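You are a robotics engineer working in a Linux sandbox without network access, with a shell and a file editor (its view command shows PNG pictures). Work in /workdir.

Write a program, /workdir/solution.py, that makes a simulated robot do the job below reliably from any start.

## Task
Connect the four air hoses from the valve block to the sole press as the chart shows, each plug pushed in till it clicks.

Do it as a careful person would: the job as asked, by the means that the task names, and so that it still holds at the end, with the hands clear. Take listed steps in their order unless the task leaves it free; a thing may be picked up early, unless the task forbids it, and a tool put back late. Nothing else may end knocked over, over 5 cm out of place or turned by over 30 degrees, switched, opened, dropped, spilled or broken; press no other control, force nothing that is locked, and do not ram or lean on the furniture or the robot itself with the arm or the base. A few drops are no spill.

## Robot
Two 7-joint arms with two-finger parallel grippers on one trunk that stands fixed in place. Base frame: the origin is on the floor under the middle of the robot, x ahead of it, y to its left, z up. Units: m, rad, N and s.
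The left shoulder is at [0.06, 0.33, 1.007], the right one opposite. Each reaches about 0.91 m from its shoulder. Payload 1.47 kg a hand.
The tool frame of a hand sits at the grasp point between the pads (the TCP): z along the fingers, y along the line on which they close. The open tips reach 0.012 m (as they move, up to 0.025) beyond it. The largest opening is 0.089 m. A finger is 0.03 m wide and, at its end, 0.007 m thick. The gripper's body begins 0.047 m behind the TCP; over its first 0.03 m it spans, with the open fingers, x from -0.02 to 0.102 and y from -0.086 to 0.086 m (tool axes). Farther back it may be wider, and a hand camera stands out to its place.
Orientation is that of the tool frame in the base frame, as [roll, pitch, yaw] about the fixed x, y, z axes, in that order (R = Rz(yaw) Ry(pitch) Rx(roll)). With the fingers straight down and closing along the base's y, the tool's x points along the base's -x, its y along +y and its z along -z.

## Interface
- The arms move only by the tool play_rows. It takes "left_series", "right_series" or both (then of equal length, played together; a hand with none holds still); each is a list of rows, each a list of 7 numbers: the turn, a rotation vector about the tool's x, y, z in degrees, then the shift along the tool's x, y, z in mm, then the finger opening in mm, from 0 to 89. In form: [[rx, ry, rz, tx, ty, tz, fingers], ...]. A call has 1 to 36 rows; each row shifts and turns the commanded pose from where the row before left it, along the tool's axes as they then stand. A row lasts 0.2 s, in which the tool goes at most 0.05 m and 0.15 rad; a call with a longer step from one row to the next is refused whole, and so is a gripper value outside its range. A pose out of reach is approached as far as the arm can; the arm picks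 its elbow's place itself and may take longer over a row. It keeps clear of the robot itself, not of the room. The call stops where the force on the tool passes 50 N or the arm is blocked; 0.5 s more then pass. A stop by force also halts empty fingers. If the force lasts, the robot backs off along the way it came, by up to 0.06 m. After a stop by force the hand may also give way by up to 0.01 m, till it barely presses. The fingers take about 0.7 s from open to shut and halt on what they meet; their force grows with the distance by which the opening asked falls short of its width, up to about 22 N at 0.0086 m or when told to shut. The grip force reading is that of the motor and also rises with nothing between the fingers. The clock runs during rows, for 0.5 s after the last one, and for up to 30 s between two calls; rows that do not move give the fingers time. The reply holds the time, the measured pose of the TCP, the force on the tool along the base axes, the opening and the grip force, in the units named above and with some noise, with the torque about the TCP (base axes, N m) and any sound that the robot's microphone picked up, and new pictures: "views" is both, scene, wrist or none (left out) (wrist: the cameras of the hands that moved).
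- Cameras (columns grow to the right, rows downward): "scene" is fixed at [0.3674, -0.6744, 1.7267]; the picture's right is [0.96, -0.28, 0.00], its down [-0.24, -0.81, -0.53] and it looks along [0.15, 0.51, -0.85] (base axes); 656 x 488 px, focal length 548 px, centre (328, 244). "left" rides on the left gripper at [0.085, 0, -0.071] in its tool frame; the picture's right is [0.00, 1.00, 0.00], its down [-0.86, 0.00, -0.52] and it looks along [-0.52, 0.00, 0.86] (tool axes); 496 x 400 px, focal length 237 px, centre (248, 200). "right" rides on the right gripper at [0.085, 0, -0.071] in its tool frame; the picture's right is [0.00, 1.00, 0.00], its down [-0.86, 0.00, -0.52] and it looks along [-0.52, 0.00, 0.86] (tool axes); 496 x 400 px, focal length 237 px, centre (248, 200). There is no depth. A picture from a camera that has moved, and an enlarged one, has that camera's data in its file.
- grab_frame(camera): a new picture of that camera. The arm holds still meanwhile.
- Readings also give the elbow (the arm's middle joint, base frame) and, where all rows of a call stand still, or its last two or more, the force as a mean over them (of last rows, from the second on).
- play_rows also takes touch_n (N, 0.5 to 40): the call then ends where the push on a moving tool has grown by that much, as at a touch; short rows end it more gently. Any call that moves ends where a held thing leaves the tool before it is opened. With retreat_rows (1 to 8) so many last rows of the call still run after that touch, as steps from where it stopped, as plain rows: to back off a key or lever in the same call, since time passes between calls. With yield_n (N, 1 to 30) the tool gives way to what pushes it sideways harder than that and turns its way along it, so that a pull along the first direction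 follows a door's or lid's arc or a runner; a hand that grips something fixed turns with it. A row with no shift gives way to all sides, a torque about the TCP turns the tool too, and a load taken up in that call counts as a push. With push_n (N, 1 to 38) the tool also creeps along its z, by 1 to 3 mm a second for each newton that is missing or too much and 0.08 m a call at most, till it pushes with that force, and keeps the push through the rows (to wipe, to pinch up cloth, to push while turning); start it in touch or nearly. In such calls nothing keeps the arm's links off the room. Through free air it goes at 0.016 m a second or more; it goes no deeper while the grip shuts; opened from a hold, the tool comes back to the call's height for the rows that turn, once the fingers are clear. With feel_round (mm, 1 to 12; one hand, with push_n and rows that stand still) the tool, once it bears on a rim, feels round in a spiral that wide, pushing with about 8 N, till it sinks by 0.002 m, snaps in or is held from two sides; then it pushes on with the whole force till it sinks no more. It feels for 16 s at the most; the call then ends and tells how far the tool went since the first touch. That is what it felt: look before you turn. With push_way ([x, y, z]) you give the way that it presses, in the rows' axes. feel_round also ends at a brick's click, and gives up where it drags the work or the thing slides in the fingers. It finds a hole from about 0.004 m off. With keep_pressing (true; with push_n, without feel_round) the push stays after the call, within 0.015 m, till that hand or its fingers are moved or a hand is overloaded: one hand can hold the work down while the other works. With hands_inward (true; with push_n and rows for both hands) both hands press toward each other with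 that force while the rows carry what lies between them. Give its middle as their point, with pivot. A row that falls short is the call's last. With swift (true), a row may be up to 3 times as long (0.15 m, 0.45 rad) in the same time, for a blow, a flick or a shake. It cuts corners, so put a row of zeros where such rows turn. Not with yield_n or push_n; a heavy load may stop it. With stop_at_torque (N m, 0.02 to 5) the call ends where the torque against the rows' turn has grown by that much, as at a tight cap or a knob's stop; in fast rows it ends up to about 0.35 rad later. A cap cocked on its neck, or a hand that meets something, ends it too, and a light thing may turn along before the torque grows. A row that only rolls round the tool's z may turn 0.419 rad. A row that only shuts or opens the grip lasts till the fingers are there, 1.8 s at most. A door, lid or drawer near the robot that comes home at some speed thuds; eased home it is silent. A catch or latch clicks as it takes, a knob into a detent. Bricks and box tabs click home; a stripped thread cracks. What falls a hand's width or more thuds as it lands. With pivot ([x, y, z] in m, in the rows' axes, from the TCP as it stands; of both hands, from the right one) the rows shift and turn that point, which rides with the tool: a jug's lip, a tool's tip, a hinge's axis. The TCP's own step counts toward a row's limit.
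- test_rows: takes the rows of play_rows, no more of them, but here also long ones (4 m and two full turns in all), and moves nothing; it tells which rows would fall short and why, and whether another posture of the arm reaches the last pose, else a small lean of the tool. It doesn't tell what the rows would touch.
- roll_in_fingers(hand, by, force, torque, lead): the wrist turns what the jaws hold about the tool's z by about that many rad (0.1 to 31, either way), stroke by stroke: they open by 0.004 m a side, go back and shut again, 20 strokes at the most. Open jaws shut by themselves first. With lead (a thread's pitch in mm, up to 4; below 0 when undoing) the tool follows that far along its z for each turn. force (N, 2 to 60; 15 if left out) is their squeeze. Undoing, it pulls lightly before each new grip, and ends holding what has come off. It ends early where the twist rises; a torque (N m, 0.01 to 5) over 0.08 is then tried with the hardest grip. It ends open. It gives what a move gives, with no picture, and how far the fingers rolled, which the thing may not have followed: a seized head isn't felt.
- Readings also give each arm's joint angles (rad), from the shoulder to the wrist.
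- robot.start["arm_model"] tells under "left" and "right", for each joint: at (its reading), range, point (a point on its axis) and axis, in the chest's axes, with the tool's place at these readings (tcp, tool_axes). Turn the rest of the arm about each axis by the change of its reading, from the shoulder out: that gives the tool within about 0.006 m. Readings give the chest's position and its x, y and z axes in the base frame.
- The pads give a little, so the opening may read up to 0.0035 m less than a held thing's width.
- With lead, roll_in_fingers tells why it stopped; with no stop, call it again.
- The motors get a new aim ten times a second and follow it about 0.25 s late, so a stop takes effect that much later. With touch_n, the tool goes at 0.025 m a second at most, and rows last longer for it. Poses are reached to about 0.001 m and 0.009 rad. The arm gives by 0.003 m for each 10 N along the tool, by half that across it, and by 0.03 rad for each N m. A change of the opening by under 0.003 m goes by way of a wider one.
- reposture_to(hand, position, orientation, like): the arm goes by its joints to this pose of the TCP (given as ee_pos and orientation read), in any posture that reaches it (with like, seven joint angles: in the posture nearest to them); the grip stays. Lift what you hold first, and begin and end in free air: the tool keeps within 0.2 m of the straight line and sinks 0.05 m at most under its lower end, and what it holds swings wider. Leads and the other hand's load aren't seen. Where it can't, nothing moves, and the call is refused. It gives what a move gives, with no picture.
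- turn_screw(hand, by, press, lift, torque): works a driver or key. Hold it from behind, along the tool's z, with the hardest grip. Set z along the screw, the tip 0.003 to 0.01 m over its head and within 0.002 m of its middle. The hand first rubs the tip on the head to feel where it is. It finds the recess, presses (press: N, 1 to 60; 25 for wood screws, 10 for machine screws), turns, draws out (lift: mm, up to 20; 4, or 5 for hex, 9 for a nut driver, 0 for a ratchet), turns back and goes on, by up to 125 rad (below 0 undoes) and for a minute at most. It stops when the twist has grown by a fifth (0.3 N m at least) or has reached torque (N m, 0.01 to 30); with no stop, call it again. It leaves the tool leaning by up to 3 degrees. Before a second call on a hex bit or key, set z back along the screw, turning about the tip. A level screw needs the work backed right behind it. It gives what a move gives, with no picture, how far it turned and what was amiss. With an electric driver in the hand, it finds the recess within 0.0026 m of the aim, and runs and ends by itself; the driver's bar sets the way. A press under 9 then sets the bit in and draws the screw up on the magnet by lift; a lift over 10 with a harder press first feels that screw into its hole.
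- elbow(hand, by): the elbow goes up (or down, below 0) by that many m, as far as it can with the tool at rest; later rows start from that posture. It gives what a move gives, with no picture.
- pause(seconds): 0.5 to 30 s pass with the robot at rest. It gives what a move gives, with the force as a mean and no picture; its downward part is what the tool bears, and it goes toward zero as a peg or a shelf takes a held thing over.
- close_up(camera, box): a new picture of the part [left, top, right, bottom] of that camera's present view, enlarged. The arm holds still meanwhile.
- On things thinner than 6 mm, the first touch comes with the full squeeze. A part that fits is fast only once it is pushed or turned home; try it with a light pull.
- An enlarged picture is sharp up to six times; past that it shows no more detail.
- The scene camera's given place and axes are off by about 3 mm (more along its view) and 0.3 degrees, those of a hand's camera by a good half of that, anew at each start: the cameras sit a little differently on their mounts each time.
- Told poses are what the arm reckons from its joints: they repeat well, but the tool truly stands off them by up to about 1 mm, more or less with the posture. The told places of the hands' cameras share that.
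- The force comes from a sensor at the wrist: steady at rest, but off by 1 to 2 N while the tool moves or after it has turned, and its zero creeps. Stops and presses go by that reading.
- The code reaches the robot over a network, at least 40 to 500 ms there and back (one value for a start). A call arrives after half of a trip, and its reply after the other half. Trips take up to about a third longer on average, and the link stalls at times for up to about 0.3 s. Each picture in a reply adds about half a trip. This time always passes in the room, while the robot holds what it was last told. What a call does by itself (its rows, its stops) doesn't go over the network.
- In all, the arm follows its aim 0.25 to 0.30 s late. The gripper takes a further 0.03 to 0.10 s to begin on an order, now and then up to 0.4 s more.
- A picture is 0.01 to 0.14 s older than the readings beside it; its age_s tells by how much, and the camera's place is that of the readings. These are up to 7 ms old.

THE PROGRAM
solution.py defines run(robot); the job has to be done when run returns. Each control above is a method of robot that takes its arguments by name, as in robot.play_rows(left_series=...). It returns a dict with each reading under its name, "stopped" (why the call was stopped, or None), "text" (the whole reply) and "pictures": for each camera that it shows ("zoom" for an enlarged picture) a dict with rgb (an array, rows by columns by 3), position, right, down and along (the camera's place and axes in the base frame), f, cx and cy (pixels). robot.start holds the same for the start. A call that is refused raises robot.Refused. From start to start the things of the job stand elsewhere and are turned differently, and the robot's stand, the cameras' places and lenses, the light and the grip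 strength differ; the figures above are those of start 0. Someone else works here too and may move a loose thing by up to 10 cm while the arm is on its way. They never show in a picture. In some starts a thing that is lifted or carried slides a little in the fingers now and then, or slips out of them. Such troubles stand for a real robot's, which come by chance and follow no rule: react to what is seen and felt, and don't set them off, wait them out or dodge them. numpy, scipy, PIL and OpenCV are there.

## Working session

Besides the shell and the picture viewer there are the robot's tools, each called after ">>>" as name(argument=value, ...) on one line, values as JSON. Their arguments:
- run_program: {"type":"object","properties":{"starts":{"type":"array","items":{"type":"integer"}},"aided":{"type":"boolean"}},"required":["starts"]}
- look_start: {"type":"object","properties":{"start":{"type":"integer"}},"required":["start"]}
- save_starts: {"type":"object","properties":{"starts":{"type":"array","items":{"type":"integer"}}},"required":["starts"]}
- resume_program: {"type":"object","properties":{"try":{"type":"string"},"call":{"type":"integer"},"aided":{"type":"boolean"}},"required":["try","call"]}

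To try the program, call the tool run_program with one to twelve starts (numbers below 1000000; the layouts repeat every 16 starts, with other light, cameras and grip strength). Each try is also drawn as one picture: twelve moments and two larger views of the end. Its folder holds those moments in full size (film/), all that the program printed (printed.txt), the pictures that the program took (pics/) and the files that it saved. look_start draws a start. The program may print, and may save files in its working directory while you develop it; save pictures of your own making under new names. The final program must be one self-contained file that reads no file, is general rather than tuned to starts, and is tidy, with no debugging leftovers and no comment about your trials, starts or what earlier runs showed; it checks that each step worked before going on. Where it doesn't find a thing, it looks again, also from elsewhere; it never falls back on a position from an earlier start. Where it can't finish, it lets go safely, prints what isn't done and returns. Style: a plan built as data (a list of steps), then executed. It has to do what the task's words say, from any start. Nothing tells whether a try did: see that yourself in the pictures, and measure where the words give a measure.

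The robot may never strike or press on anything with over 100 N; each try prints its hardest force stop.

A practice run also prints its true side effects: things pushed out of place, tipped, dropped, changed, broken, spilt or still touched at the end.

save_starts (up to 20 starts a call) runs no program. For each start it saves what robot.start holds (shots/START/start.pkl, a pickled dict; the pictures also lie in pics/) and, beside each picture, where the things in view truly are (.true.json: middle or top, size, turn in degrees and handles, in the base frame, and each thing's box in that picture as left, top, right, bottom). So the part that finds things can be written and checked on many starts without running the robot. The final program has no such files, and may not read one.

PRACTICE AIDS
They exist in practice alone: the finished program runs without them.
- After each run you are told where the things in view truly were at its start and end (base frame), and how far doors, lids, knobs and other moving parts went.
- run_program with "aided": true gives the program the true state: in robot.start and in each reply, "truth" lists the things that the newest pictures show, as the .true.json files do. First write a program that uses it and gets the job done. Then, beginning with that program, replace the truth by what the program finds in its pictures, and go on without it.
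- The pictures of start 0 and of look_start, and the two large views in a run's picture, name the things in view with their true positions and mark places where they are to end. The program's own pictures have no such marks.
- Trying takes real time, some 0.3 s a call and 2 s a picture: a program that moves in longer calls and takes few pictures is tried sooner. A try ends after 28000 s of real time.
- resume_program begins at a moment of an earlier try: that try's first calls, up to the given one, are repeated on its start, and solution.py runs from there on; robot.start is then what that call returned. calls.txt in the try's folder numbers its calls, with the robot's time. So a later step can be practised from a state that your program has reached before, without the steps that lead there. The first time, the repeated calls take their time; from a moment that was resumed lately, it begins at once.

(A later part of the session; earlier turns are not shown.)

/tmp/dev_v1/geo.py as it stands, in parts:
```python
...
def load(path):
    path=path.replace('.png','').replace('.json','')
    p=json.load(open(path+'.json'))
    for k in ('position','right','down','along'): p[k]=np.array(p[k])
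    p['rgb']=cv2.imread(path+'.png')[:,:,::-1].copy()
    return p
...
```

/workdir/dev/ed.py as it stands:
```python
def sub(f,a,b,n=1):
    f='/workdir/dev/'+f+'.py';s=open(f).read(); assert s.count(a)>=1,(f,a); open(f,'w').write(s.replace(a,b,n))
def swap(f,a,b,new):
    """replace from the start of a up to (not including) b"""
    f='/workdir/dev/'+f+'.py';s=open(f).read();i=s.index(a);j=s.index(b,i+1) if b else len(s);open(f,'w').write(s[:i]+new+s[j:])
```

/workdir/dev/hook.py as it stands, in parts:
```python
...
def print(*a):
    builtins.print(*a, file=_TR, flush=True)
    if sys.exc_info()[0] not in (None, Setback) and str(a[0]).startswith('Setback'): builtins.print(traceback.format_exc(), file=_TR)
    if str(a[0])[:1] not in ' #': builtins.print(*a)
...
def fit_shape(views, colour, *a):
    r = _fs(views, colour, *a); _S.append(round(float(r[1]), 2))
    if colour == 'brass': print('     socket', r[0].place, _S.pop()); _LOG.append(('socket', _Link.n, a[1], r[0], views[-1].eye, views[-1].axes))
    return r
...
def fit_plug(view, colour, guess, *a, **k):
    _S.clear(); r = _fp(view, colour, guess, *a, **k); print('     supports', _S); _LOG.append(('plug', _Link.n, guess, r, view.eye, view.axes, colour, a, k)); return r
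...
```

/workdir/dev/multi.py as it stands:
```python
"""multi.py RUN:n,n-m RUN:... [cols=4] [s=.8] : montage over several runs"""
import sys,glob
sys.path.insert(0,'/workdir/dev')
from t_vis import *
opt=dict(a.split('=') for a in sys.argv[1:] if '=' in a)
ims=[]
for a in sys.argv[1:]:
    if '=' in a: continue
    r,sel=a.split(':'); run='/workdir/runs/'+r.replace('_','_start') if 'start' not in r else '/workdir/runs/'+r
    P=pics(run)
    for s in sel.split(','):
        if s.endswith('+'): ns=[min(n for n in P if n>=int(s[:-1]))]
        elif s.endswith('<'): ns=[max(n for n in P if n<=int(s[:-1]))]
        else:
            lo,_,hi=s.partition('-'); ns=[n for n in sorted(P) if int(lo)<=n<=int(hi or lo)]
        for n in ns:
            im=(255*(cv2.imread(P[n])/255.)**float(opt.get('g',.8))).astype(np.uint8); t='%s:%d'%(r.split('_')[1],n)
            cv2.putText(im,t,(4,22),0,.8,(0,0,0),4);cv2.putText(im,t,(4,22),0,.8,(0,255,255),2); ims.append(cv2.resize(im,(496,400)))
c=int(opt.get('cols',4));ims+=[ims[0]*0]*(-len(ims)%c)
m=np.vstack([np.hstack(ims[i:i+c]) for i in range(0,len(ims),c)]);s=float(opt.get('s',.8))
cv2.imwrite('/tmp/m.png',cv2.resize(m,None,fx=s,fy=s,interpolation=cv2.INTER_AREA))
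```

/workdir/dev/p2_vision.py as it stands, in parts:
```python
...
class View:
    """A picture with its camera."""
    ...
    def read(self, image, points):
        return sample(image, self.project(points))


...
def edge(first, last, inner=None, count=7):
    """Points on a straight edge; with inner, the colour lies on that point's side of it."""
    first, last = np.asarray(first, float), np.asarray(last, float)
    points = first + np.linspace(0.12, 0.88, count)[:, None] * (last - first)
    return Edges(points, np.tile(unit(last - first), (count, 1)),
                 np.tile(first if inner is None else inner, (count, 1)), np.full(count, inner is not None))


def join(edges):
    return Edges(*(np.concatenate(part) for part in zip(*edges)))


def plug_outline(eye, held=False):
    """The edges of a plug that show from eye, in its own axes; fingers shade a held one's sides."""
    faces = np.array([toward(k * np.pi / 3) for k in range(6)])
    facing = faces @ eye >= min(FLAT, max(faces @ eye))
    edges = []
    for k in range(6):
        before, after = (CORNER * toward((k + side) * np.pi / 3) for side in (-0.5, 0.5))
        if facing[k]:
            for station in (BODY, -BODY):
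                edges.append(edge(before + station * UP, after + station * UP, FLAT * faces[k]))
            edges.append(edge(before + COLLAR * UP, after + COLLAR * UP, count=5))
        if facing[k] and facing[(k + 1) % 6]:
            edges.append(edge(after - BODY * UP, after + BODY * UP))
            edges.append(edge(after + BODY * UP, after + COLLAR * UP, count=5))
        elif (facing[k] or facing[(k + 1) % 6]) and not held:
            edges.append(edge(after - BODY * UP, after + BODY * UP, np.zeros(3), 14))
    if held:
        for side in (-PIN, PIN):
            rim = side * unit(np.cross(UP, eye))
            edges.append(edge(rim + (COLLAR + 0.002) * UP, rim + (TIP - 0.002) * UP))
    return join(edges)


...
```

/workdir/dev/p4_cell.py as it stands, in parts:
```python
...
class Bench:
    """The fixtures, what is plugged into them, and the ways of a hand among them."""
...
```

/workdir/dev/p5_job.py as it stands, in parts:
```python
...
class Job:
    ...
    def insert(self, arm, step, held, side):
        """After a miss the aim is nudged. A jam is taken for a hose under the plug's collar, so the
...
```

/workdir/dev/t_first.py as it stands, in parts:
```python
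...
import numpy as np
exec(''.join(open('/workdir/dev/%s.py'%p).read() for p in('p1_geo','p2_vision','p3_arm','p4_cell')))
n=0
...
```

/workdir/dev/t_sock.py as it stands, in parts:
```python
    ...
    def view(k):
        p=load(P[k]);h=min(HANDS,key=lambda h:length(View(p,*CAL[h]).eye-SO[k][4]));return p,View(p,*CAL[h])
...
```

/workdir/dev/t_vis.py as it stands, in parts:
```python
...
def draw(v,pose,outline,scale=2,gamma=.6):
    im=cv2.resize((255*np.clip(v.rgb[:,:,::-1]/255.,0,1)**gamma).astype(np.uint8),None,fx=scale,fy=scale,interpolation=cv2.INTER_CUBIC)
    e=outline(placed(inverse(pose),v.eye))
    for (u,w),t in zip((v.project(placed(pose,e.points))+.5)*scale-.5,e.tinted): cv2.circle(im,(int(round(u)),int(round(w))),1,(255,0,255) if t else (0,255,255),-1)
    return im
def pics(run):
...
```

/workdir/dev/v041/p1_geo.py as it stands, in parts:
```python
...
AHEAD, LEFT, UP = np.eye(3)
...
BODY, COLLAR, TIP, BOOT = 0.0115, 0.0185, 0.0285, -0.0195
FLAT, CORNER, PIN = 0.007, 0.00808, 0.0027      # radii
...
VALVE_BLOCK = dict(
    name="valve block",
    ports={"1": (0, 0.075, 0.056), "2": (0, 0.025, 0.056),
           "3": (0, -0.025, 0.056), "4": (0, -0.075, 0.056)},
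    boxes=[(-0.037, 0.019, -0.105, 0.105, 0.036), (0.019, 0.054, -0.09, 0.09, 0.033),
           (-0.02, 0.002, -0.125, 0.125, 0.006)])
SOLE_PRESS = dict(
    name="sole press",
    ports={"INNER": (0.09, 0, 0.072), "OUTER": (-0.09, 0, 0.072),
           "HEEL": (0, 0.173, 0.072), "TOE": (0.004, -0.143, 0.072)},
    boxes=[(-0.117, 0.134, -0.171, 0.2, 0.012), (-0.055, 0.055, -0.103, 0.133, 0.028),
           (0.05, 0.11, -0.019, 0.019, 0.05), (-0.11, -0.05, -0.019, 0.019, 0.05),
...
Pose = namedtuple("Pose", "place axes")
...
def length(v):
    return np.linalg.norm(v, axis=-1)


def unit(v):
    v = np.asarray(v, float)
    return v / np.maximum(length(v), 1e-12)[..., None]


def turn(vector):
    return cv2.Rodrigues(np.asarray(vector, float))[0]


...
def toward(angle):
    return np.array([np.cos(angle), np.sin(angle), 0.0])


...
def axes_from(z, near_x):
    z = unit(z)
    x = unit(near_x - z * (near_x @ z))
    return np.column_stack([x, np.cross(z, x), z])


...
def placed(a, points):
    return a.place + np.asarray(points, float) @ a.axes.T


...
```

View /tmp/m.png

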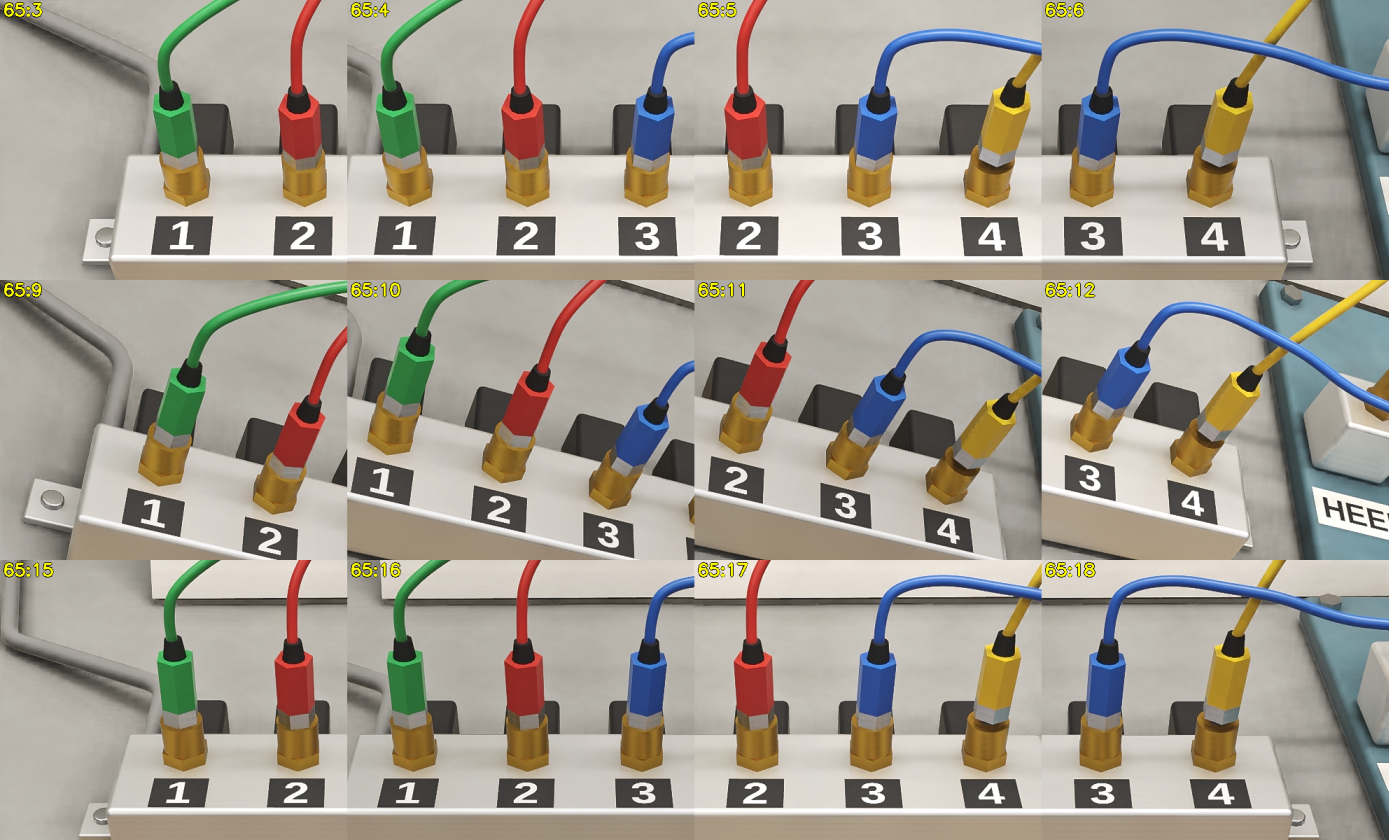

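```bash
cd /workdir; python dev/multi.py 049_65:22-26,28-32 cols=5 s=.6; ls runs/041_start65 runs/041_start65/film
```

```text
runs/041_start65:
calls.txt
film
film.png
log.pkl
pics
printed.txt
solution.py
trace.txt

runs/041_start65/film:
00_0s.png
01_23s.png
02_53s.png
03_84s.png
04_113s.png
05_149s.png
06_217s.png
07_272s.png
08_341s.png
09_430s.png
10_562s.png
11_691s.png
```

View /tmp/m.png

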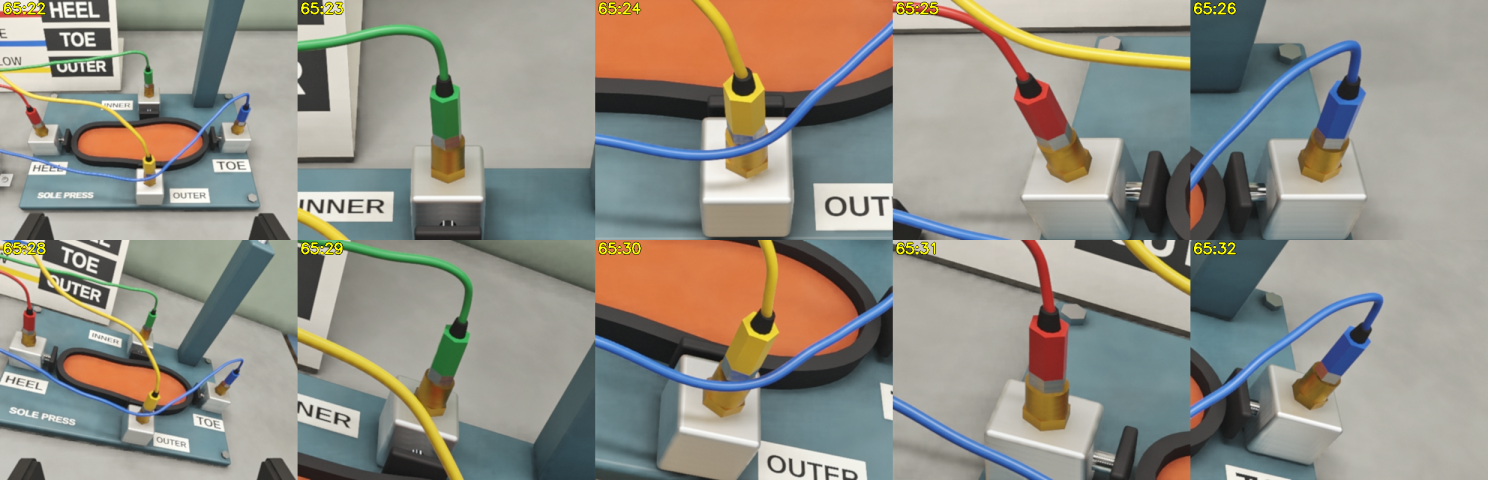

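```bash
cd /workdir; cat > dev/t_gap.py <<'EOF'
import sys; sys.path.insert(0,'dev')
from t_vis import *
exec(open('dev/p3_arm.py').read()+open('dev/p4_cell.py').read())
L=pickle.load(open('runs/041_start65/log.pkl','rb'))
st=[x for x in L if x[0]=='state'][-1]
b=Bench(*(Pose(*p) for p in st[2])); cal=st[4]
col={'1':'green','2':'red','3':'blue','4':'yellow','INNER':'green','HEEL':'red','TOE':'blue','OUTER':'yellow'}
P=pics('049_start65')
ims=[]
for first,F,h in((3,VALVE_BLOCK,0),(9,VALVE_BLOCK,0),(15,VALVE_BLOCK,0),(23,SOLE_PRESS,1),(29,SOLE_PRESS,1)):
  for wide in (0,1):
    out=[]
    for k,name in enumerate(F['ports']):
        v=View(load(P[first-1 if wide else first+k][:-4]),*cal[h])
        port=b.ports[name]
        g=Pose(port+COLLAR*UP,axes_from(-UP,v.eye-port))
        t=time.time();p=fit_plug(v,col[name],g)
        if p is None: out.append(None); continue
        ray=placed(p,COLLAR*UP)-v.eye
        z=v.eye[2]+ray[2]*length((port-v.eye)[:2])/length(ray[:2])-port[2]
        out.append(round(z*1000,1))
        if not wide: ims.append(draw(v,p,plug_outline,1))
    print(first,wide,out)
W=np.vstack([np.hstack((ims+[0*ims[0]]*4)[i:i+4]) for i in range(0,len(ims),4)]); cv2.imwrite('/tmp/m.png',cv2.resize(W,None,fx=.7,fy=.7))
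EOF
python dev/t_gap.py
```

```text
3 0 [np.float64(-0.3), np.float64(0.4), np.float64(10.5), np.float64(2.7)]
3 1 [np.float64(0.1), np.float64(-0.5), np.float64(-0.8), np.float64(2.6)]
9 0 [np.float64(1.0), np.float64(-0.2), np.float64(0.2), np.float64(3.4)]
9 1 [np.float64(0.5), np.float64(-0.1), np.float64(-0.6), np.float64(3.5)]
15 0 [np.float64(0.0), np.float64(0.0), np.float64(-0.1), np.float64(3.2)]
15 1 [np.float64(0.2), np.float64(0.0), np.float64(-0.2), np.float64(3.1)]
23 0 [np.float64(-1.7), np.float64(10.7), np.float64(-0.7), np.float64(-1.5)]
23 1 [np.float64(-0.7), np.float64(11.6), np.float64(-0.9), np.float64(-1.7)]
29 0 [np.float64(-2.0), np.float64(-0.5), np.float64(-1.0), np.float64(-2.1)]
29 1 [np.float64(-2.5), np.float64(-0.8), np.float64(-1.7), np.float64(-2.0)]
```

View /tmp/m.png

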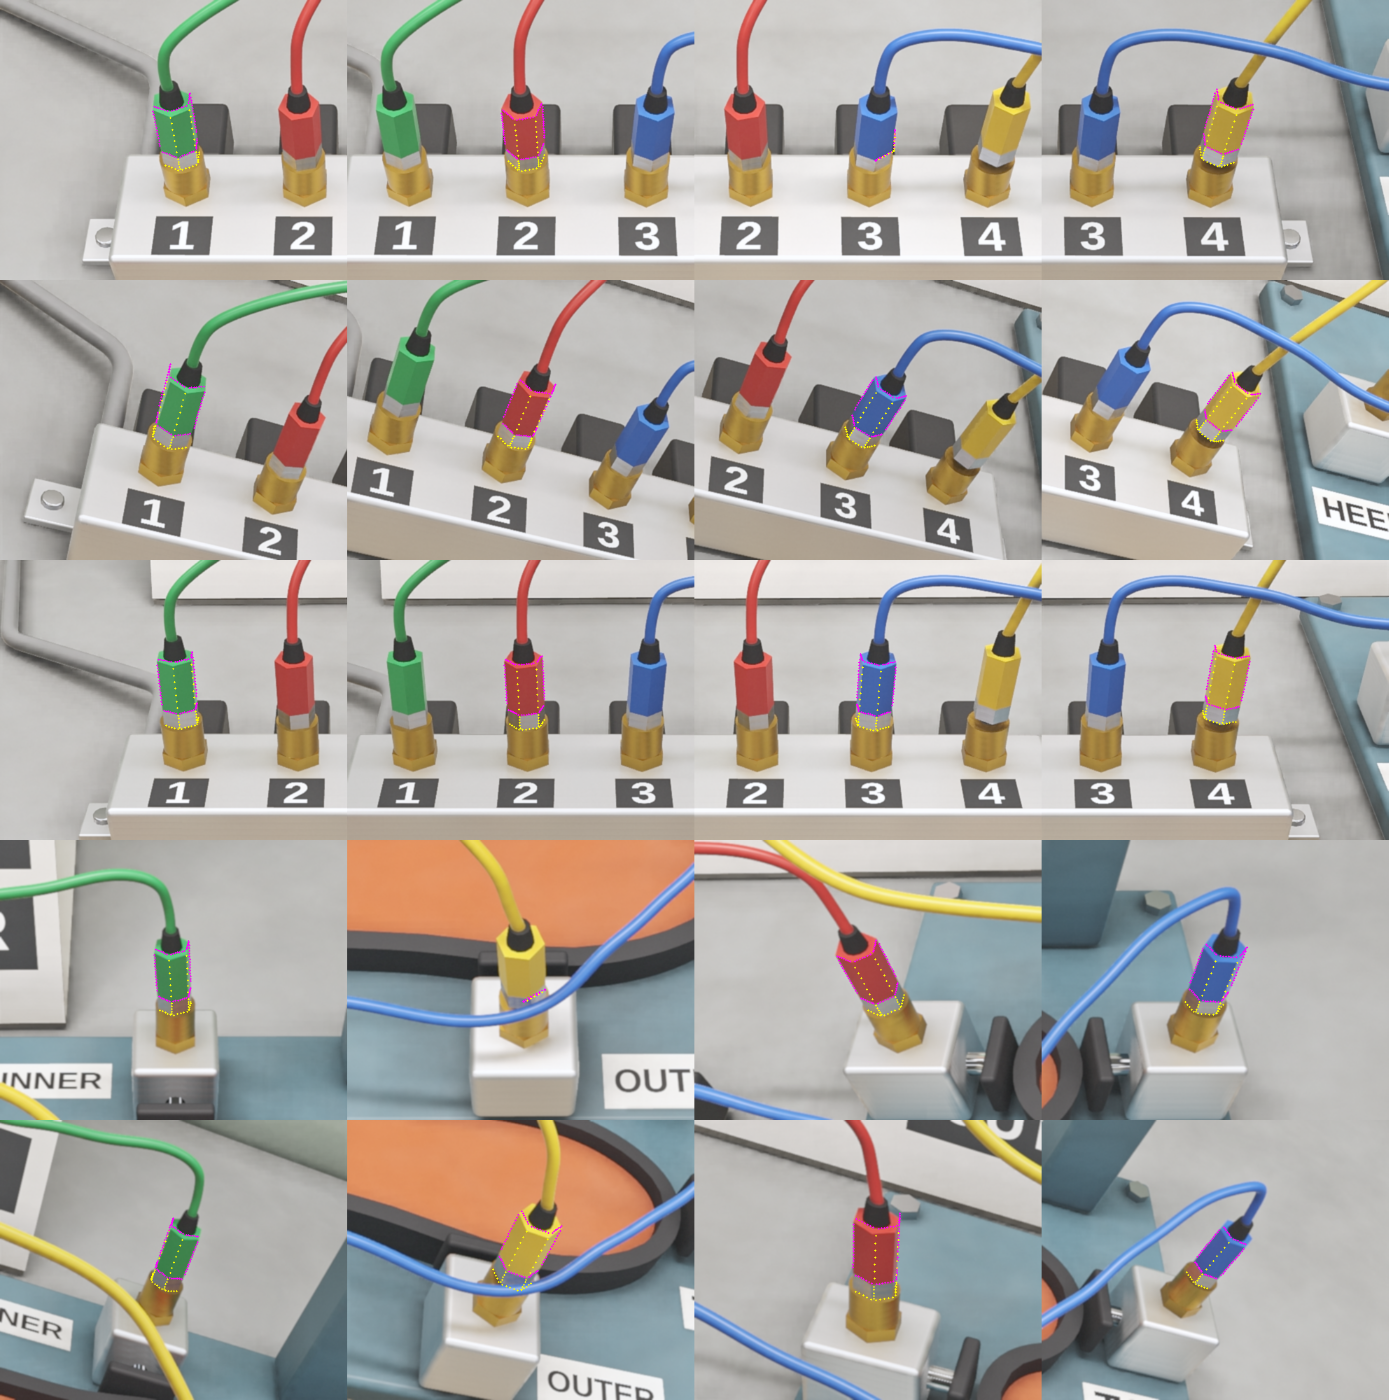

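```bash
cd /workdir; cat > dev/t_gap2.py <<'EOF'
import sys; sys.path.insert(0,'dev')
from t_vis import *
exec(open('dev/p3_arm.py').read()+open('dev/p4_cell.py').read())
col={'1':'green','2':'red','3':'blue','4':'yellow','INNER':'green','HEEL':'red','TOE':'blue','OUTER':'yellow'}
def collar_gap(view, colour, socket):
    upright, fits = axes_from(-UP, view.eye - socket), []
    for gap, roll in itertools.product((0, 0.004, 0.008), (0, 0.35, -0.35)):
        start = Pose(socket + (COLLAR + gap) * UP, upright @ turn(roll * UP))
        plug, support = fit_shape([view], colour, plug_outline, start, (1e-5, 0.001, 0.003, 0.03, 0.003, 0.2), (0.003, 0.0015, 0.0008))
        fits.append((support, placed(plug, COLLAR * UP)[2] - socket[2]))
    return max(fits)
for run in sorted(glob.glob('runs/039_*')+glob.glob('runs/040_*')+glob.glob('runs/041_*')):
    L=pickle.load(open(run+'/log.pkl','rb'))
    st=[x for x in L if x[0]=='state'][-1]
    b=Bench(*(Pose(*p) for p in st[2])); cal=st[4]
    P=pics(run); calls={int(l.split()[0]):l for l in open(run+'/calls.txt')}
    out=[]
    for n in sorted(P)[-6:]:
        s=load(P[n][:-4])
        for F,pose in b.fixtures:
            if min(length(np.array(s['position'])-pose.place-e) for e in ((-0.27, 0, 0.37), (-0.31, 0.1, 0.35), (-0.25, -0.1, 0.39)))<0.02:
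                v=View(s,*cal[int(F is SOLE_PRESS)])
                out.append(F['name'][0]+' '+' '.join('%4.1f(%.2f)'%(g*1000,su) for su,g in (collar_gap(v,col[k],b.ports[k]) for k in F['ports'])))
    print(run[5:].ljust(16),' | '.join(out))
EOF
python dev/t_gap2.py; tail -3 runs/041_start65/calls.txt
```

```text
039_start106     v  5.2(0.70)  1.6(0.62)  2.8(0.70)  2.7(0.62) | v  1.2(0.64)  2.7(0.65)  2.2(0.70)  3.8(0.71) | s -0.4(0.55) -0.5(0.64)  0.4(0.56)  0.8(0.73) | s  0.9(0.78)  0.4(0.69)  0.3(0.56)  1.2(0.84) | s  2.7(0.52)  0.6(0.64)  1.0(0.57)  1.3(0.72)
039_start40      v  3.0(0.72)  1.1(0.69)  1.7(0.61)  1.2(0.69) | s  2.7(0.80)  1.7(0.64)  0.4(0.68) -0.0(0.69)
039_start43      v  1.4(0.71)  2.3(0.70)  3.7(0.71)  2.0(0.71) | s  1.5(0.75)  2.1(0.66)  2.1(0.69)  1.6(0.77)
039_start44      v  2.7(0.71)  2.4(0.68)  2.9(0.65)  2.2(0.74) | s  2.1(0.71)  7.6(0.60)  1.4(0.66)  1.1(0.72)
039_start48      v  0.8(0.67)  0.4(0.69)  1.3(0.69)  1.1(0.75) | s  1.9(0.54)  0.6(0.67)  0.6(0.69) -0.7(0.67)
039_start49      v  0.3(0.72)  2.1(0.64)  2.0(0.64)  0.9(0.68) | s  4.0(0.79)  3.6(0.65)  2.1(0.69)  2.5(0.71)
039_start50      v  0.8(0.65)  1.5(0.67)  2.4(0.57)  5.6(0.79) | v  0.4(0.77)  0.9(0.69)  5.2(0.61)  1.3(0.71) | s  0.4(0.75)  0.7(0.68) -1.2(0.69)  0.2(0.71)
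039_start51      v  1.0(0.65)  1.7(0.67)  1.8(0.38)  1.2(0.77) | v  1.5(0.67)  1.4(0.75)  1.1(0.56)  4.2(0.81) | s  1.1(0.71)  2.4(0.68)  0.8(0.70)  1.3(0.81)
039_start52      v  2.0(0.71)  2.2(0.69)  1.3(0.72)  2.3(0.72) | s  1.7(0.69)  1.2(0.66)  1.1(0.66)  1.0(0.71)
039_start53      v -0.1(0.74)  1.0(0.68)  0.2(0.71)  0.7(0.71) | s  0.1(0.75)  0.7(0.68)  3.0(0.69)  0.9(0.71)
039_start54      v  3.2(0.70)  2.3(0.69) -0.2(0.61)  1.4(0.69) | s  3.7(0.76)  4.8(0.67)  2.5(0.68)  3.3(0.74)
039_start90      v  2.4(0.73)  2.0(0.72)  1.4(0.53)  4.5(0.70) | v  1.0(0.69)  2.1(0.72)  2.1(0.69)  3.4(0.73) | s  0.6(0.74)  0.4(0.69)  0.9(0.73)  0.4(0.76)
040_start1003    v  0.0(0.71)  1.6(0.68) -0.0(0.69) -0.4(0.73) | s  2.1(0.75)  1.3(0.65) -0.1(0.66)  0.3(0.71)
040_start122     v  2.3(0.71)  1.8(0.70)  0.7(0.47)  4.9(0.70) | v  0.1(0.75)  1.6(0.72)  0.3(0.70)  0.7(0.60) | v -0.2(0.74)  1.4(0.67)  2.6(0.74)  3.8(0.65) | s  3.9(0.80)  1.4(0.65)  2.3(0.70)  0.9(0.71)
040_start20012   v  8.5(0.15)  3.2(0.64)  3.6(0.70) 11.9(0.38) | v -0.9(0.15)  2.6(0.72)  3.6(0.67)  7.3(0.46) | s  2.3(0.76)  1.3(0.68)  1.6(0.69)  1.2(0.72)
040_start300002  v -0.7(0.60) -3.2(0.64) -2.8(0.69)  1.5(0.66) | s  1.7(0.72)  1.0(0.69)  1.1(0.67)  0.1(0.72)
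040_start450019  v -0.1(0.66)  0.6(0.63)  1.6(0.72)  0.8(0.75) | s -0.2(0.73)  9.7(0.72)  4.1(0.70)  0.6(0.75)
040_start55      v  2.9(0.72)  2.8(0.66)  6.9(0.61)  1.5(0.68) | s  1.6(0.73)  6.0(0.59)  0.7(0.70)  1.6(0.73)
040_start57      v  1.0(0.70)  1.1(0.68)  0.3(0.61)  0.8(0.69) | s  2.6(0.81)  0.6(0.61)  0.6(0.67) -0.2(0.73)
040_start61      v  0.0(0.73)  1.1(0.72) -0.7(0.73) -0.3(0.77) | s  2.0(0.76)  0.6(0.50)  3.5(0.64)  1.5(0.72)
040_start62      v  4.8(0.73)  3.4(0.72)  1.7(0.67)  5.3(0.73) | s  1.1(0.82) -0.9(0.66) -0.0(0.68) -0.6(0.73)
040_start63      v  1.0(0.66)  2.5(0.67)  1.0(0.60)  2.5(0.63) | v  1.6(0.66)  1.3(0.66) -0.6(0.67)  1.7(0.65) | s  1.3(0.76)  0.2(0.63) -0.2(0.69)  0.6(0.76) | s  1.1(0.85)  0.2(0.76) -0.2(0.72)  0.9(0.73) | s  1.5(0.67)  1.3(0.66)  2.5(0.71)  1.3(0.76)
040_start777781  v -0.3(0.71) -0.4(0.58)  0.0(0.71) -0.6(0.71) | s  3.3(0.76)  1.5(0.64)  3.5(0.65) -1.0(0.73)
040_start999998  v  4.3(0.73)  1.6(0.71)  2.5(0.67)  2.5(0.72) | v  2.4(0.70)  2.4(0.67)  3.0(0.72)  3.2(0.75) | s  3.6(0.78)  1.5(0.67)  2.9(0.72)  1.1(0.73)
041_start138     v -0.0(0.71)  0.1(0.70) -1.3(0.46) -0.2(0.67) | v -1.2(0.63)  0.2(0.70) -0.7(0.70) 10.6(0.58) | s  1.4(0.76)  0.9(0.68)  0.7(0.71)  0.1(0.75)
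041_start56      v  0.9(0.71)  2.3(0.71)  2.2(0.67)  1.4(0.73) | s  3.0(0.79)  0.5(0.66)  1.7(0.68)  0.1(0.70)
041_start59      v  4.3(0.71)  2.3(0.67)  2.6(0.70)  1.3(0.70) | s  1.3(0.64)  1.0(0.62)  1.3(0.67)  0.5(0.69)
041_start60      v -0.1(0.64)  0.9(0.66)  1.1(0.58)  1.0(0.65) | v  1.9(0.65)  1.0(0.67)  0.1(0.38)  5.1(0.55) | s  0.4(0.77)  5.1(0.65) -0.3(0.71) -0.7(0.74)
041_start64      v  1.9(0.72)  0.7(0.69)  0.5(0.70) -0.8(0.71) | s  2.5(0.64)  0.6(0.65)  0.6(0.67)  0.1(0.69)
041_start65      v  1.7(0.69)  1.4(0.69)  1.0(0.67)  4.4(0.73) | s  0.7(0.84)  3.1(0.62)  0.3(0.67)  0.9(0.74)
041_start66      v  1.6(0.67)  0.4(0.66)  0.9(0.64)  0.8(0.53) | v  0.1(0.72) -0.4(0.65)  4.6(0.54)  5.4(0.72) | s  0.6(0.76)  1.4(0.71)  1.2(0.70) -0.3(0.74)
041_start67      v  2.6(0.67)  0.9(0.60)  0.8(0.65)  1.6(0.75) | s  0.4(0.68)  6.2(0.62)  3.1(0.69)  0.2(0.75)
041_start69      v  0.8(0.77)  2.1(0.68)  1.1(0.72)  1.5(0.64) | s  3.4(0.75)  0.9(0.63)  2.2(0.71)  1.1(0.72)
041_start76      v  0.8(0.72)  1.9(0.70)  0.9(0.65)  0.9(0.71) | v  2.2(0.73)  2.1(0.68)  0.5(0.52)  0.5(0.68) | s  1.7(0.76)  8.7(0.64)  0.5(0.73)  2.7(0.75)
041_start78      v  2.6(0.69)  2.0(0.65)  1.8(0.64)  2.2(0.81) | s  2.7(0.77)  4.4(0.69)  0.0(0.13)  1.9(0.80) | s  1.2(0.79)  3.2(0.70) -1.3(0.12)  0.4(0.84) | s  1.2(0.71)  4.5(0.60)  0.8(0.12) -0.3(0.44)
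041_start79      v  2.4(0.67)  2.6(0.65)  1.1(0.66)  2.8(0.70) | s  1.5(0.79)  3.0(0.64)  0.4(0.67)  0.5(0.70)
370 687.0 s reposture_to
371 687.1 s close_up
372 691.3 s reposture_to
```

```bash
cd /workdir; cat > /tmp/a.py <<'EOF'
import pickle,glob,numpy as np
d=[]
for run in sorted(glob.glob('runs/039_*')+glob.glob('runs/040_*')+glob.glob('runs/041_*')):
    for x in pickle.load(open(run+'/log.pkl','rb')):
        if x[0]=='plug' and x[3] is not None:
            d.append((np.linalg.norm(x[2][0]-x[3][0]),run,x[1],x[3][0].round(3)))
d.sort(key=lambda x:-x[0]); print(len(d))
for x in d[:12]: print(x)
EOF
python /tmp/a.py
```

```text
1856
(np.float64(0.054774337807991416), 'runs/040_start20012', 486, array([0.556, 0.169, 0.762]))
(np.float64(0.05477031077355407), 'runs/040_start20012', 349, array([0.577, 0.172, 0.801]))
(np.float64(0.05439668298028926), 'runs/039_start44', 312, array([0.556, 0.257, 0.762]))
(np.float64(0.04944073610958383), 'runs/040_start20012', 370, array([0.58 , 0.174, 0.79 ]))
(np.float64(0.04847763819503769), 'runs/041_start78', 812, array([ 0.535, -0.135,  0.755]))
(np.float64(0.04766370463336945), 'runs/040_start61', 390, array([0.544, 0.253, 0.758]))
(np.float64(0.047504834162653616), 'runs/040_start62', 235, array([ 0.573, -0.09 ,  0.794]))
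(np.float64(0.04567294534075271), 'runs/041_start78', 797, array([ 0.535, -0.134,  0.752]))
(np.float64(0.04537046429989388), 'runs/041_start78', 779, array([ 0.535, -0.134,  0.752]))
(np.float64(0.044952434159364854), 'runs/041_start78', 979, array([ 0.536, -0.135,  0.752]))
(np.float64(0.04456912935491455), 'runs/041_start78', 989, array([ 0.536, -0.135,  0.751]))
(np.float64(0.044549019320811366), 'runs/041_start78', 953, array([ 0.536, -0.135,  0.751]))
```

```bash
cd /workdir; python - <<'EOF'
import sys; sys.path.insert(0,'dev')
from ed import *
sub('p2_vision','''    edges = []
    for k in range(6):
        before, after = (CORNER * toward((k + side) * np.pi / 3) for side in (-0.5, 0.5))
        if facing[k]:
            for station in (BODY, -BODY):
                edges.append(edge(before + station * UP, after + station * UP, FLAT * faces[k]))
            edges.append(edge(before + COLLAR * UP, after + COLLAR * UP, count=5))
''','''    from_behind = unit(eye)[2] < -0.6 and not held
    edges = []
    for k in range(6):
        before, after = (CORNER * toward((k + side) * np.pi / 3) for side in (-0.5, 0.5))
        if facing[k] != from_behind:
            edges.append(edge(before - BODY * UP, after - BODY * UP, FLAT * faces[k]))
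        if facing[k]:
            edges.append(edge(before + BODY * UP, after + BODY * UP, FLAT * faces[k]))
            edges.append(edge(before + COLLAR * UP, after + COLLAR * UP, count=5))
''')
EOF
python dev/t_gap2.py; python dev/t_gap.py
cat > /tmp/a.py <<'EOF'
import pickle,glob,numpy as np
d=[]
for run in sorted(glob.glob('runs/039_*')+glob.glob('runs/040_*')+glob.glob('runs/041_*')):
    for x in pickle.load(open(run+'/log.pkl','rb')):
        if x[0]=='plug' and x[3] is not None:
            e=(x[4]-x[3][0]); d.append((e@x[3][1][:,2]/np.linalg.norm(e),bool(x[8].get('held'))))
d=np.array(d)
for h in 0,1: print(h,np.percentile(d[d[:,1]==h,0],[0,1,5,25,50,75,100]).round(2))
EOF
python /tmp/a.py
```

```text
039_start106     v  1.9(0.77)  1.4(0.74) -3.2(0.65)  2.5(0.67) | v  1.1(0.76)  0.8(0.77)  1.9(0.85)  2.5(0.80) | s -0.6(0.66) -0.1(0.74)  0.1(0.70)  0.1(0.88) | s  0.9(0.78)  0.4(0.79)  0.5(0.67)  1.2(0.84) | s -0.3(0.53)  0.8(0.78)  0.8(0.68)  1.4(0.77)
039_start40      v  2.2(0.83)  0.4(0.82)  1.4(0.79)  1.2(0.76) | s  0.4(0.82)  2.3(0.74)  0.3(0.82) -0.5(0.86)
039_start43      v  0.8(0.84)  1.6(0.83)  1.0(0.83)  1.5(0.83) | s  0.7(0.85)  2.6(0.78)  1.6(0.84)  0.3(0.86)
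039_start44      v  2.4(0.76)  1.9(0.78)  2.7(0.65)  2.0(0.85) | s  0.6(0.80)  3.0(0.68)  1.0(0.80)  0.3(0.79)
039_start48      v  0.1(0.82)  0.1(0.82)  1.0(0.85)  0.8(0.79) | s -0.9(0.59)  0.9(0.77)  0.7(0.83) -1.1(0.82)
039_start49      v -0.1(0.74)  1.6(0.73)  1.9(0.76)  0.3(0.78) | s  2.4(0.85)  3.3(0.75)  2.0(0.85)  1.7(0.82)
039_start50      v  1.1(0.72)  0.9(0.80)  2.3(0.57)  0.8(0.69) | v  1.0(0.78)  0.5(0.82)  4.9(0.62)  1.6(0.84) | s -1.0(0.85) -0.3(0.78) -0.0(0.85) -0.7(0.82)
039_start51      v  1.2(0.67)  1.2(0.83)  1.4(0.41)  1.6(0.83) | v -0.2(0.82)  1.2(0.89)  1.1(0.56)  0.7(0.69) | s  0.7(0.77)  2.1(0.81) -0.3(0.77)  1.0(0.77)
039_start52      v  1.2(0.78)  1.9(0.83)  1.0(0.86)  2.0(0.79) | s  0.9(0.83)  1.2(0.78)  0.8(0.82)  0.8(0.87)
039_start53      v -0.1(0.79)  0.1(0.82)  0.3(0.84)  1.5(0.81) | s -1.4(0.86)  1.1(0.80)  0.5(0.66) -0.2(0.86)
039_start54      v  1.6(0.78)  2.0(0.80)  0.3(0.74)  1.4(0.73) | s  2.5(0.85)  4.8(0.77)  2.0(0.81)  2.1(0.80)
039_start90      v  1.5(0.78)  1.6(0.85)  1.4(0.65)  0.2(0.77) | v  0.8(0.82)  1.7(0.86)  1.9(0.85)  1.3(0.83) | s -0.3(0.88)  0.2(0.81)  0.4(0.74) -0.2(0.87)
040_start1003    v -0.1(0.82)  1.0(0.79) -0.3(0.82) -0.7(0.84) | s -0.4(0.86)  1.7(0.76) -0.4(0.79) -0.0(0.82)
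040_start122     v -0.7(0.79)  1.3(0.84)  0.6(0.63)  0.5(0.62) | v -0.2(0.90)  0.9(0.88) -0.0(0.87)  0.3(0.73) | v -0.7(0.83)  0.9(0.78)  1.6(0.86)  2.5(0.75) | s  1.7(0.80)  1.6(0.78)  1.2(0.84)  0.5(0.84)
040_start20012   v  7.8(0.15)  1.8(0.78)  3.8(0.83)  1.6(0.34) | v -0.7(0.13)  2.2(0.83)  3.4(0.84)  5.6(0.54) | s  1.9(0.82)  1.4(0.79)  1.3(0.86)  0.9(0.86)
040_start300002  v -3.9(0.76) -3.7(0.80) -2.1(0.85) -2.6(0.83) | s -0.2(0.82)  1.3(0.82)  0.7(0.81) -0.4(0.81)
040_start450019  v  0.0(0.76)  0.4(0.79) -0.2(0.82)  0.3(0.83) | s -0.4(0.77)  2.4(0.80)  0.7(0.85) -1.2(0.80)
040_start55      v  2.0(0.75)  2.4(0.82)  2.4(0.63)  1.0(0.80) | s -0.1(0.78)  0.9(0.61) -0.1(0.84)  0.5(0.78)
040_start57      v  0.5(0.81)  0.7(0.82)  0.4(0.76)  0.9(0.73) | s  0.9(0.81)  1.1(0.70)  0.3(0.79) -0.7(0.80)
040_start61      v -0.1(0.82) -0.4(0.83) -1.4(0.85) -0.4(0.83) | s -0.2(0.85)  1.5(0.64)  0.7(0.58)  1.2(0.87)
040_start62      v  2.5(0.81)  2.6(0.86)  1.3(0.81) -0.4(0.77) | s -0.6(0.90) -0.4(0.77) -0.3(0.84) -1.2(0.84)
040_start63      v  1.3(0.75)  1.7(0.79)  0.9(0.78)  1.6(0.73) | v  0.0(0.77)  1.0(0.76) -0.6(0.86)  2.2(0.79) | s -0.7(0.85)  0.3(0.67) -0.5(0.84) -0.1(0.79) | s  1.1(0.85)  0.2(0.76) -0.2(0.87)  0.9(0.73) | s  1.3(0.80)  1.3(0.69)  1.1(0.88)  0.4(0.73)
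040_start777781  v -0.7(0.79) -1.3(0.72)  0.0(0.81) -0.4(0.82) | s  1.0(0.76)  2.5(0.76)  0.5(0.77) -1.0(0.81)
040_start999998  v  1.0(0.81)  1.4(0.85)  2.2(0.85)  2.6(0.62) | v  2.1(0.84)  2.2(0.82)  2.7(0.85)  1.1(0.77) | s  1.1(0.82)  2.2(0.81)  1.0(0.80)  0.3(0.82)
041_start138     v -0.8(0.80) -0.3(0.82) -1.3(0.62) -0.1(0.78) | v -0.3(0.82) -0.6(0.84) -1.2(0.84) 10.6(0.58) | s  0.2(0.87)  0.8(0.81)  0.0(0.83) -0.3(0.88)
041_start56      v  0.7(0.85)  1.6(0.85)  1.7(0.82)  0.8(0.83) | s -0.1(0.87)  0.6(0.71)  1.4(0.81) -0.7(0.81)
041_start59      v  3.1(0.84)  1.3(0.80)  2.2(0.81)  0.9(0.77) | s  0.5(0.73)  2.2(0.73)  1.4(0.82) -0.0(0.86)
041_start60      v -0.2(0.75)  0.2(0.79)  0.2(0.57) -0.7(0.77) | v -0.6(0.74)  0.2(0.77)  0.5(0.43)  1.9(0.65) | s -1.1(0.86)  1.2(0.70) -0.8(0.87) -1.3(0.86)
041_start64      v  1.5(0.79) -0.0(0.83)  0.3(0.87) -1.3(0.78) | s -0.0(0.71)  1.2(0.78)  0.4(0.82) -0.1(0.84)
041_start65      v  1.6(0.81)  0.9(0.83)  0.7(0.85)  4.4(0.82) | s  0.3(0.79)  3.0(0.72)  0.2(0.78) -1.2(0.80)
041_start66      v -0.4(0.75) -0.1(0.80)  0.6(0.56)  0.4(0.65) | v -0.6(0.79) -0.1(0.80)  0.1(0.52)  1.4(0.73) | s -1.0(0.87)  1.5(0.80) -0.7(0.84) -1.0(0.85)
041_start67      v  1.9(0.66)  0.2(0.73)  2.0(0.77)  1.7(0.77) | s -0.0(0.74)  4.5(0.72)  0.7(0.84) -1.0(0.83)
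041_start69      v  0.5(0.85)  1.7(0.83)  0.7(0.85)  2.3(0.76) | s  0.7(0.85)  1.1(0.76)  1.8(0.80)  0.3(0.86)
041_start76      v  0.3(0.82)  1.4(0.85)  0.6(0.73)  0.4(0.83) | v  0.5(0.79)  0.6(0.83)  0.2(0.60)  0.8(0.81) | s  0.7(0.86)  4.9(0.64)  0.4(0.85)  2.0(0.83)
041_start78      v  2.5(0.81)  2.0(0.76)  1.3(0.78)  2.4(0.69) | s -0.2(0.87)  3.6(0.58) -0.0(0.13) -0.6(0.88) | s  1.2(0.79)  3.3(0.61) -0.7(0.14)  0.4(0.84) | s  0.7(0.88)  4.5(0.55)  0.8(0.12) -0.1(0.43)
041_start79      v  1.3(0.77)  1.9(0.78)  2.3(0.81)  2.1(0.74) | s  0.2(0.87)  2.9(0.74) -0.0(0.81)  0.1(0.85)
3 0 [np.float64(0.7), np.float64(0.4), np.float64(0.3), np.float64(3.4)]
3 1 [np.float64(1.3), np.float64(1.2), np.float64(0.9), np.float64(4.0)]
9 0 [np.float64(1.2), np.float64(0.9), np.float64(0.9), np.float64(4.2)]
9 1 [np.float64(1.7), np.float64(1.1), np.float64(1.7), np.float64(3.6)]
15 0 [np.float64(0.0), np.float64(0.7), np.float64(-0.1), np.float64(3.1)]
15 1 [np.float64(0.2), np.float64(1.9), np.float64(-0.2), np.float64(3.1)]
23 0 [np.float64(-0.9), np.float64(2.3), np.float64(-0.9), np.float64(-0.6)]
23 1 [np.float64(0.6), np.float64(1.7), np.float64(0.7), np.float64(-0.1)]
29 0 [np.float64(-2.0), np.float64(0.6), np.float64(-1.1), np.float64(-2.1)]
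29 1 [np.float64(-2.5), np.float64(2.4), np.float64(-0.4), np.float64(-2.0)]
0 [-0.79 -0.64 -0.53 -0.13 -0.04  0.04  0.61]
1 [-0.2  -0.05  0.02  0.04  0.05  0.06  0.29]
```

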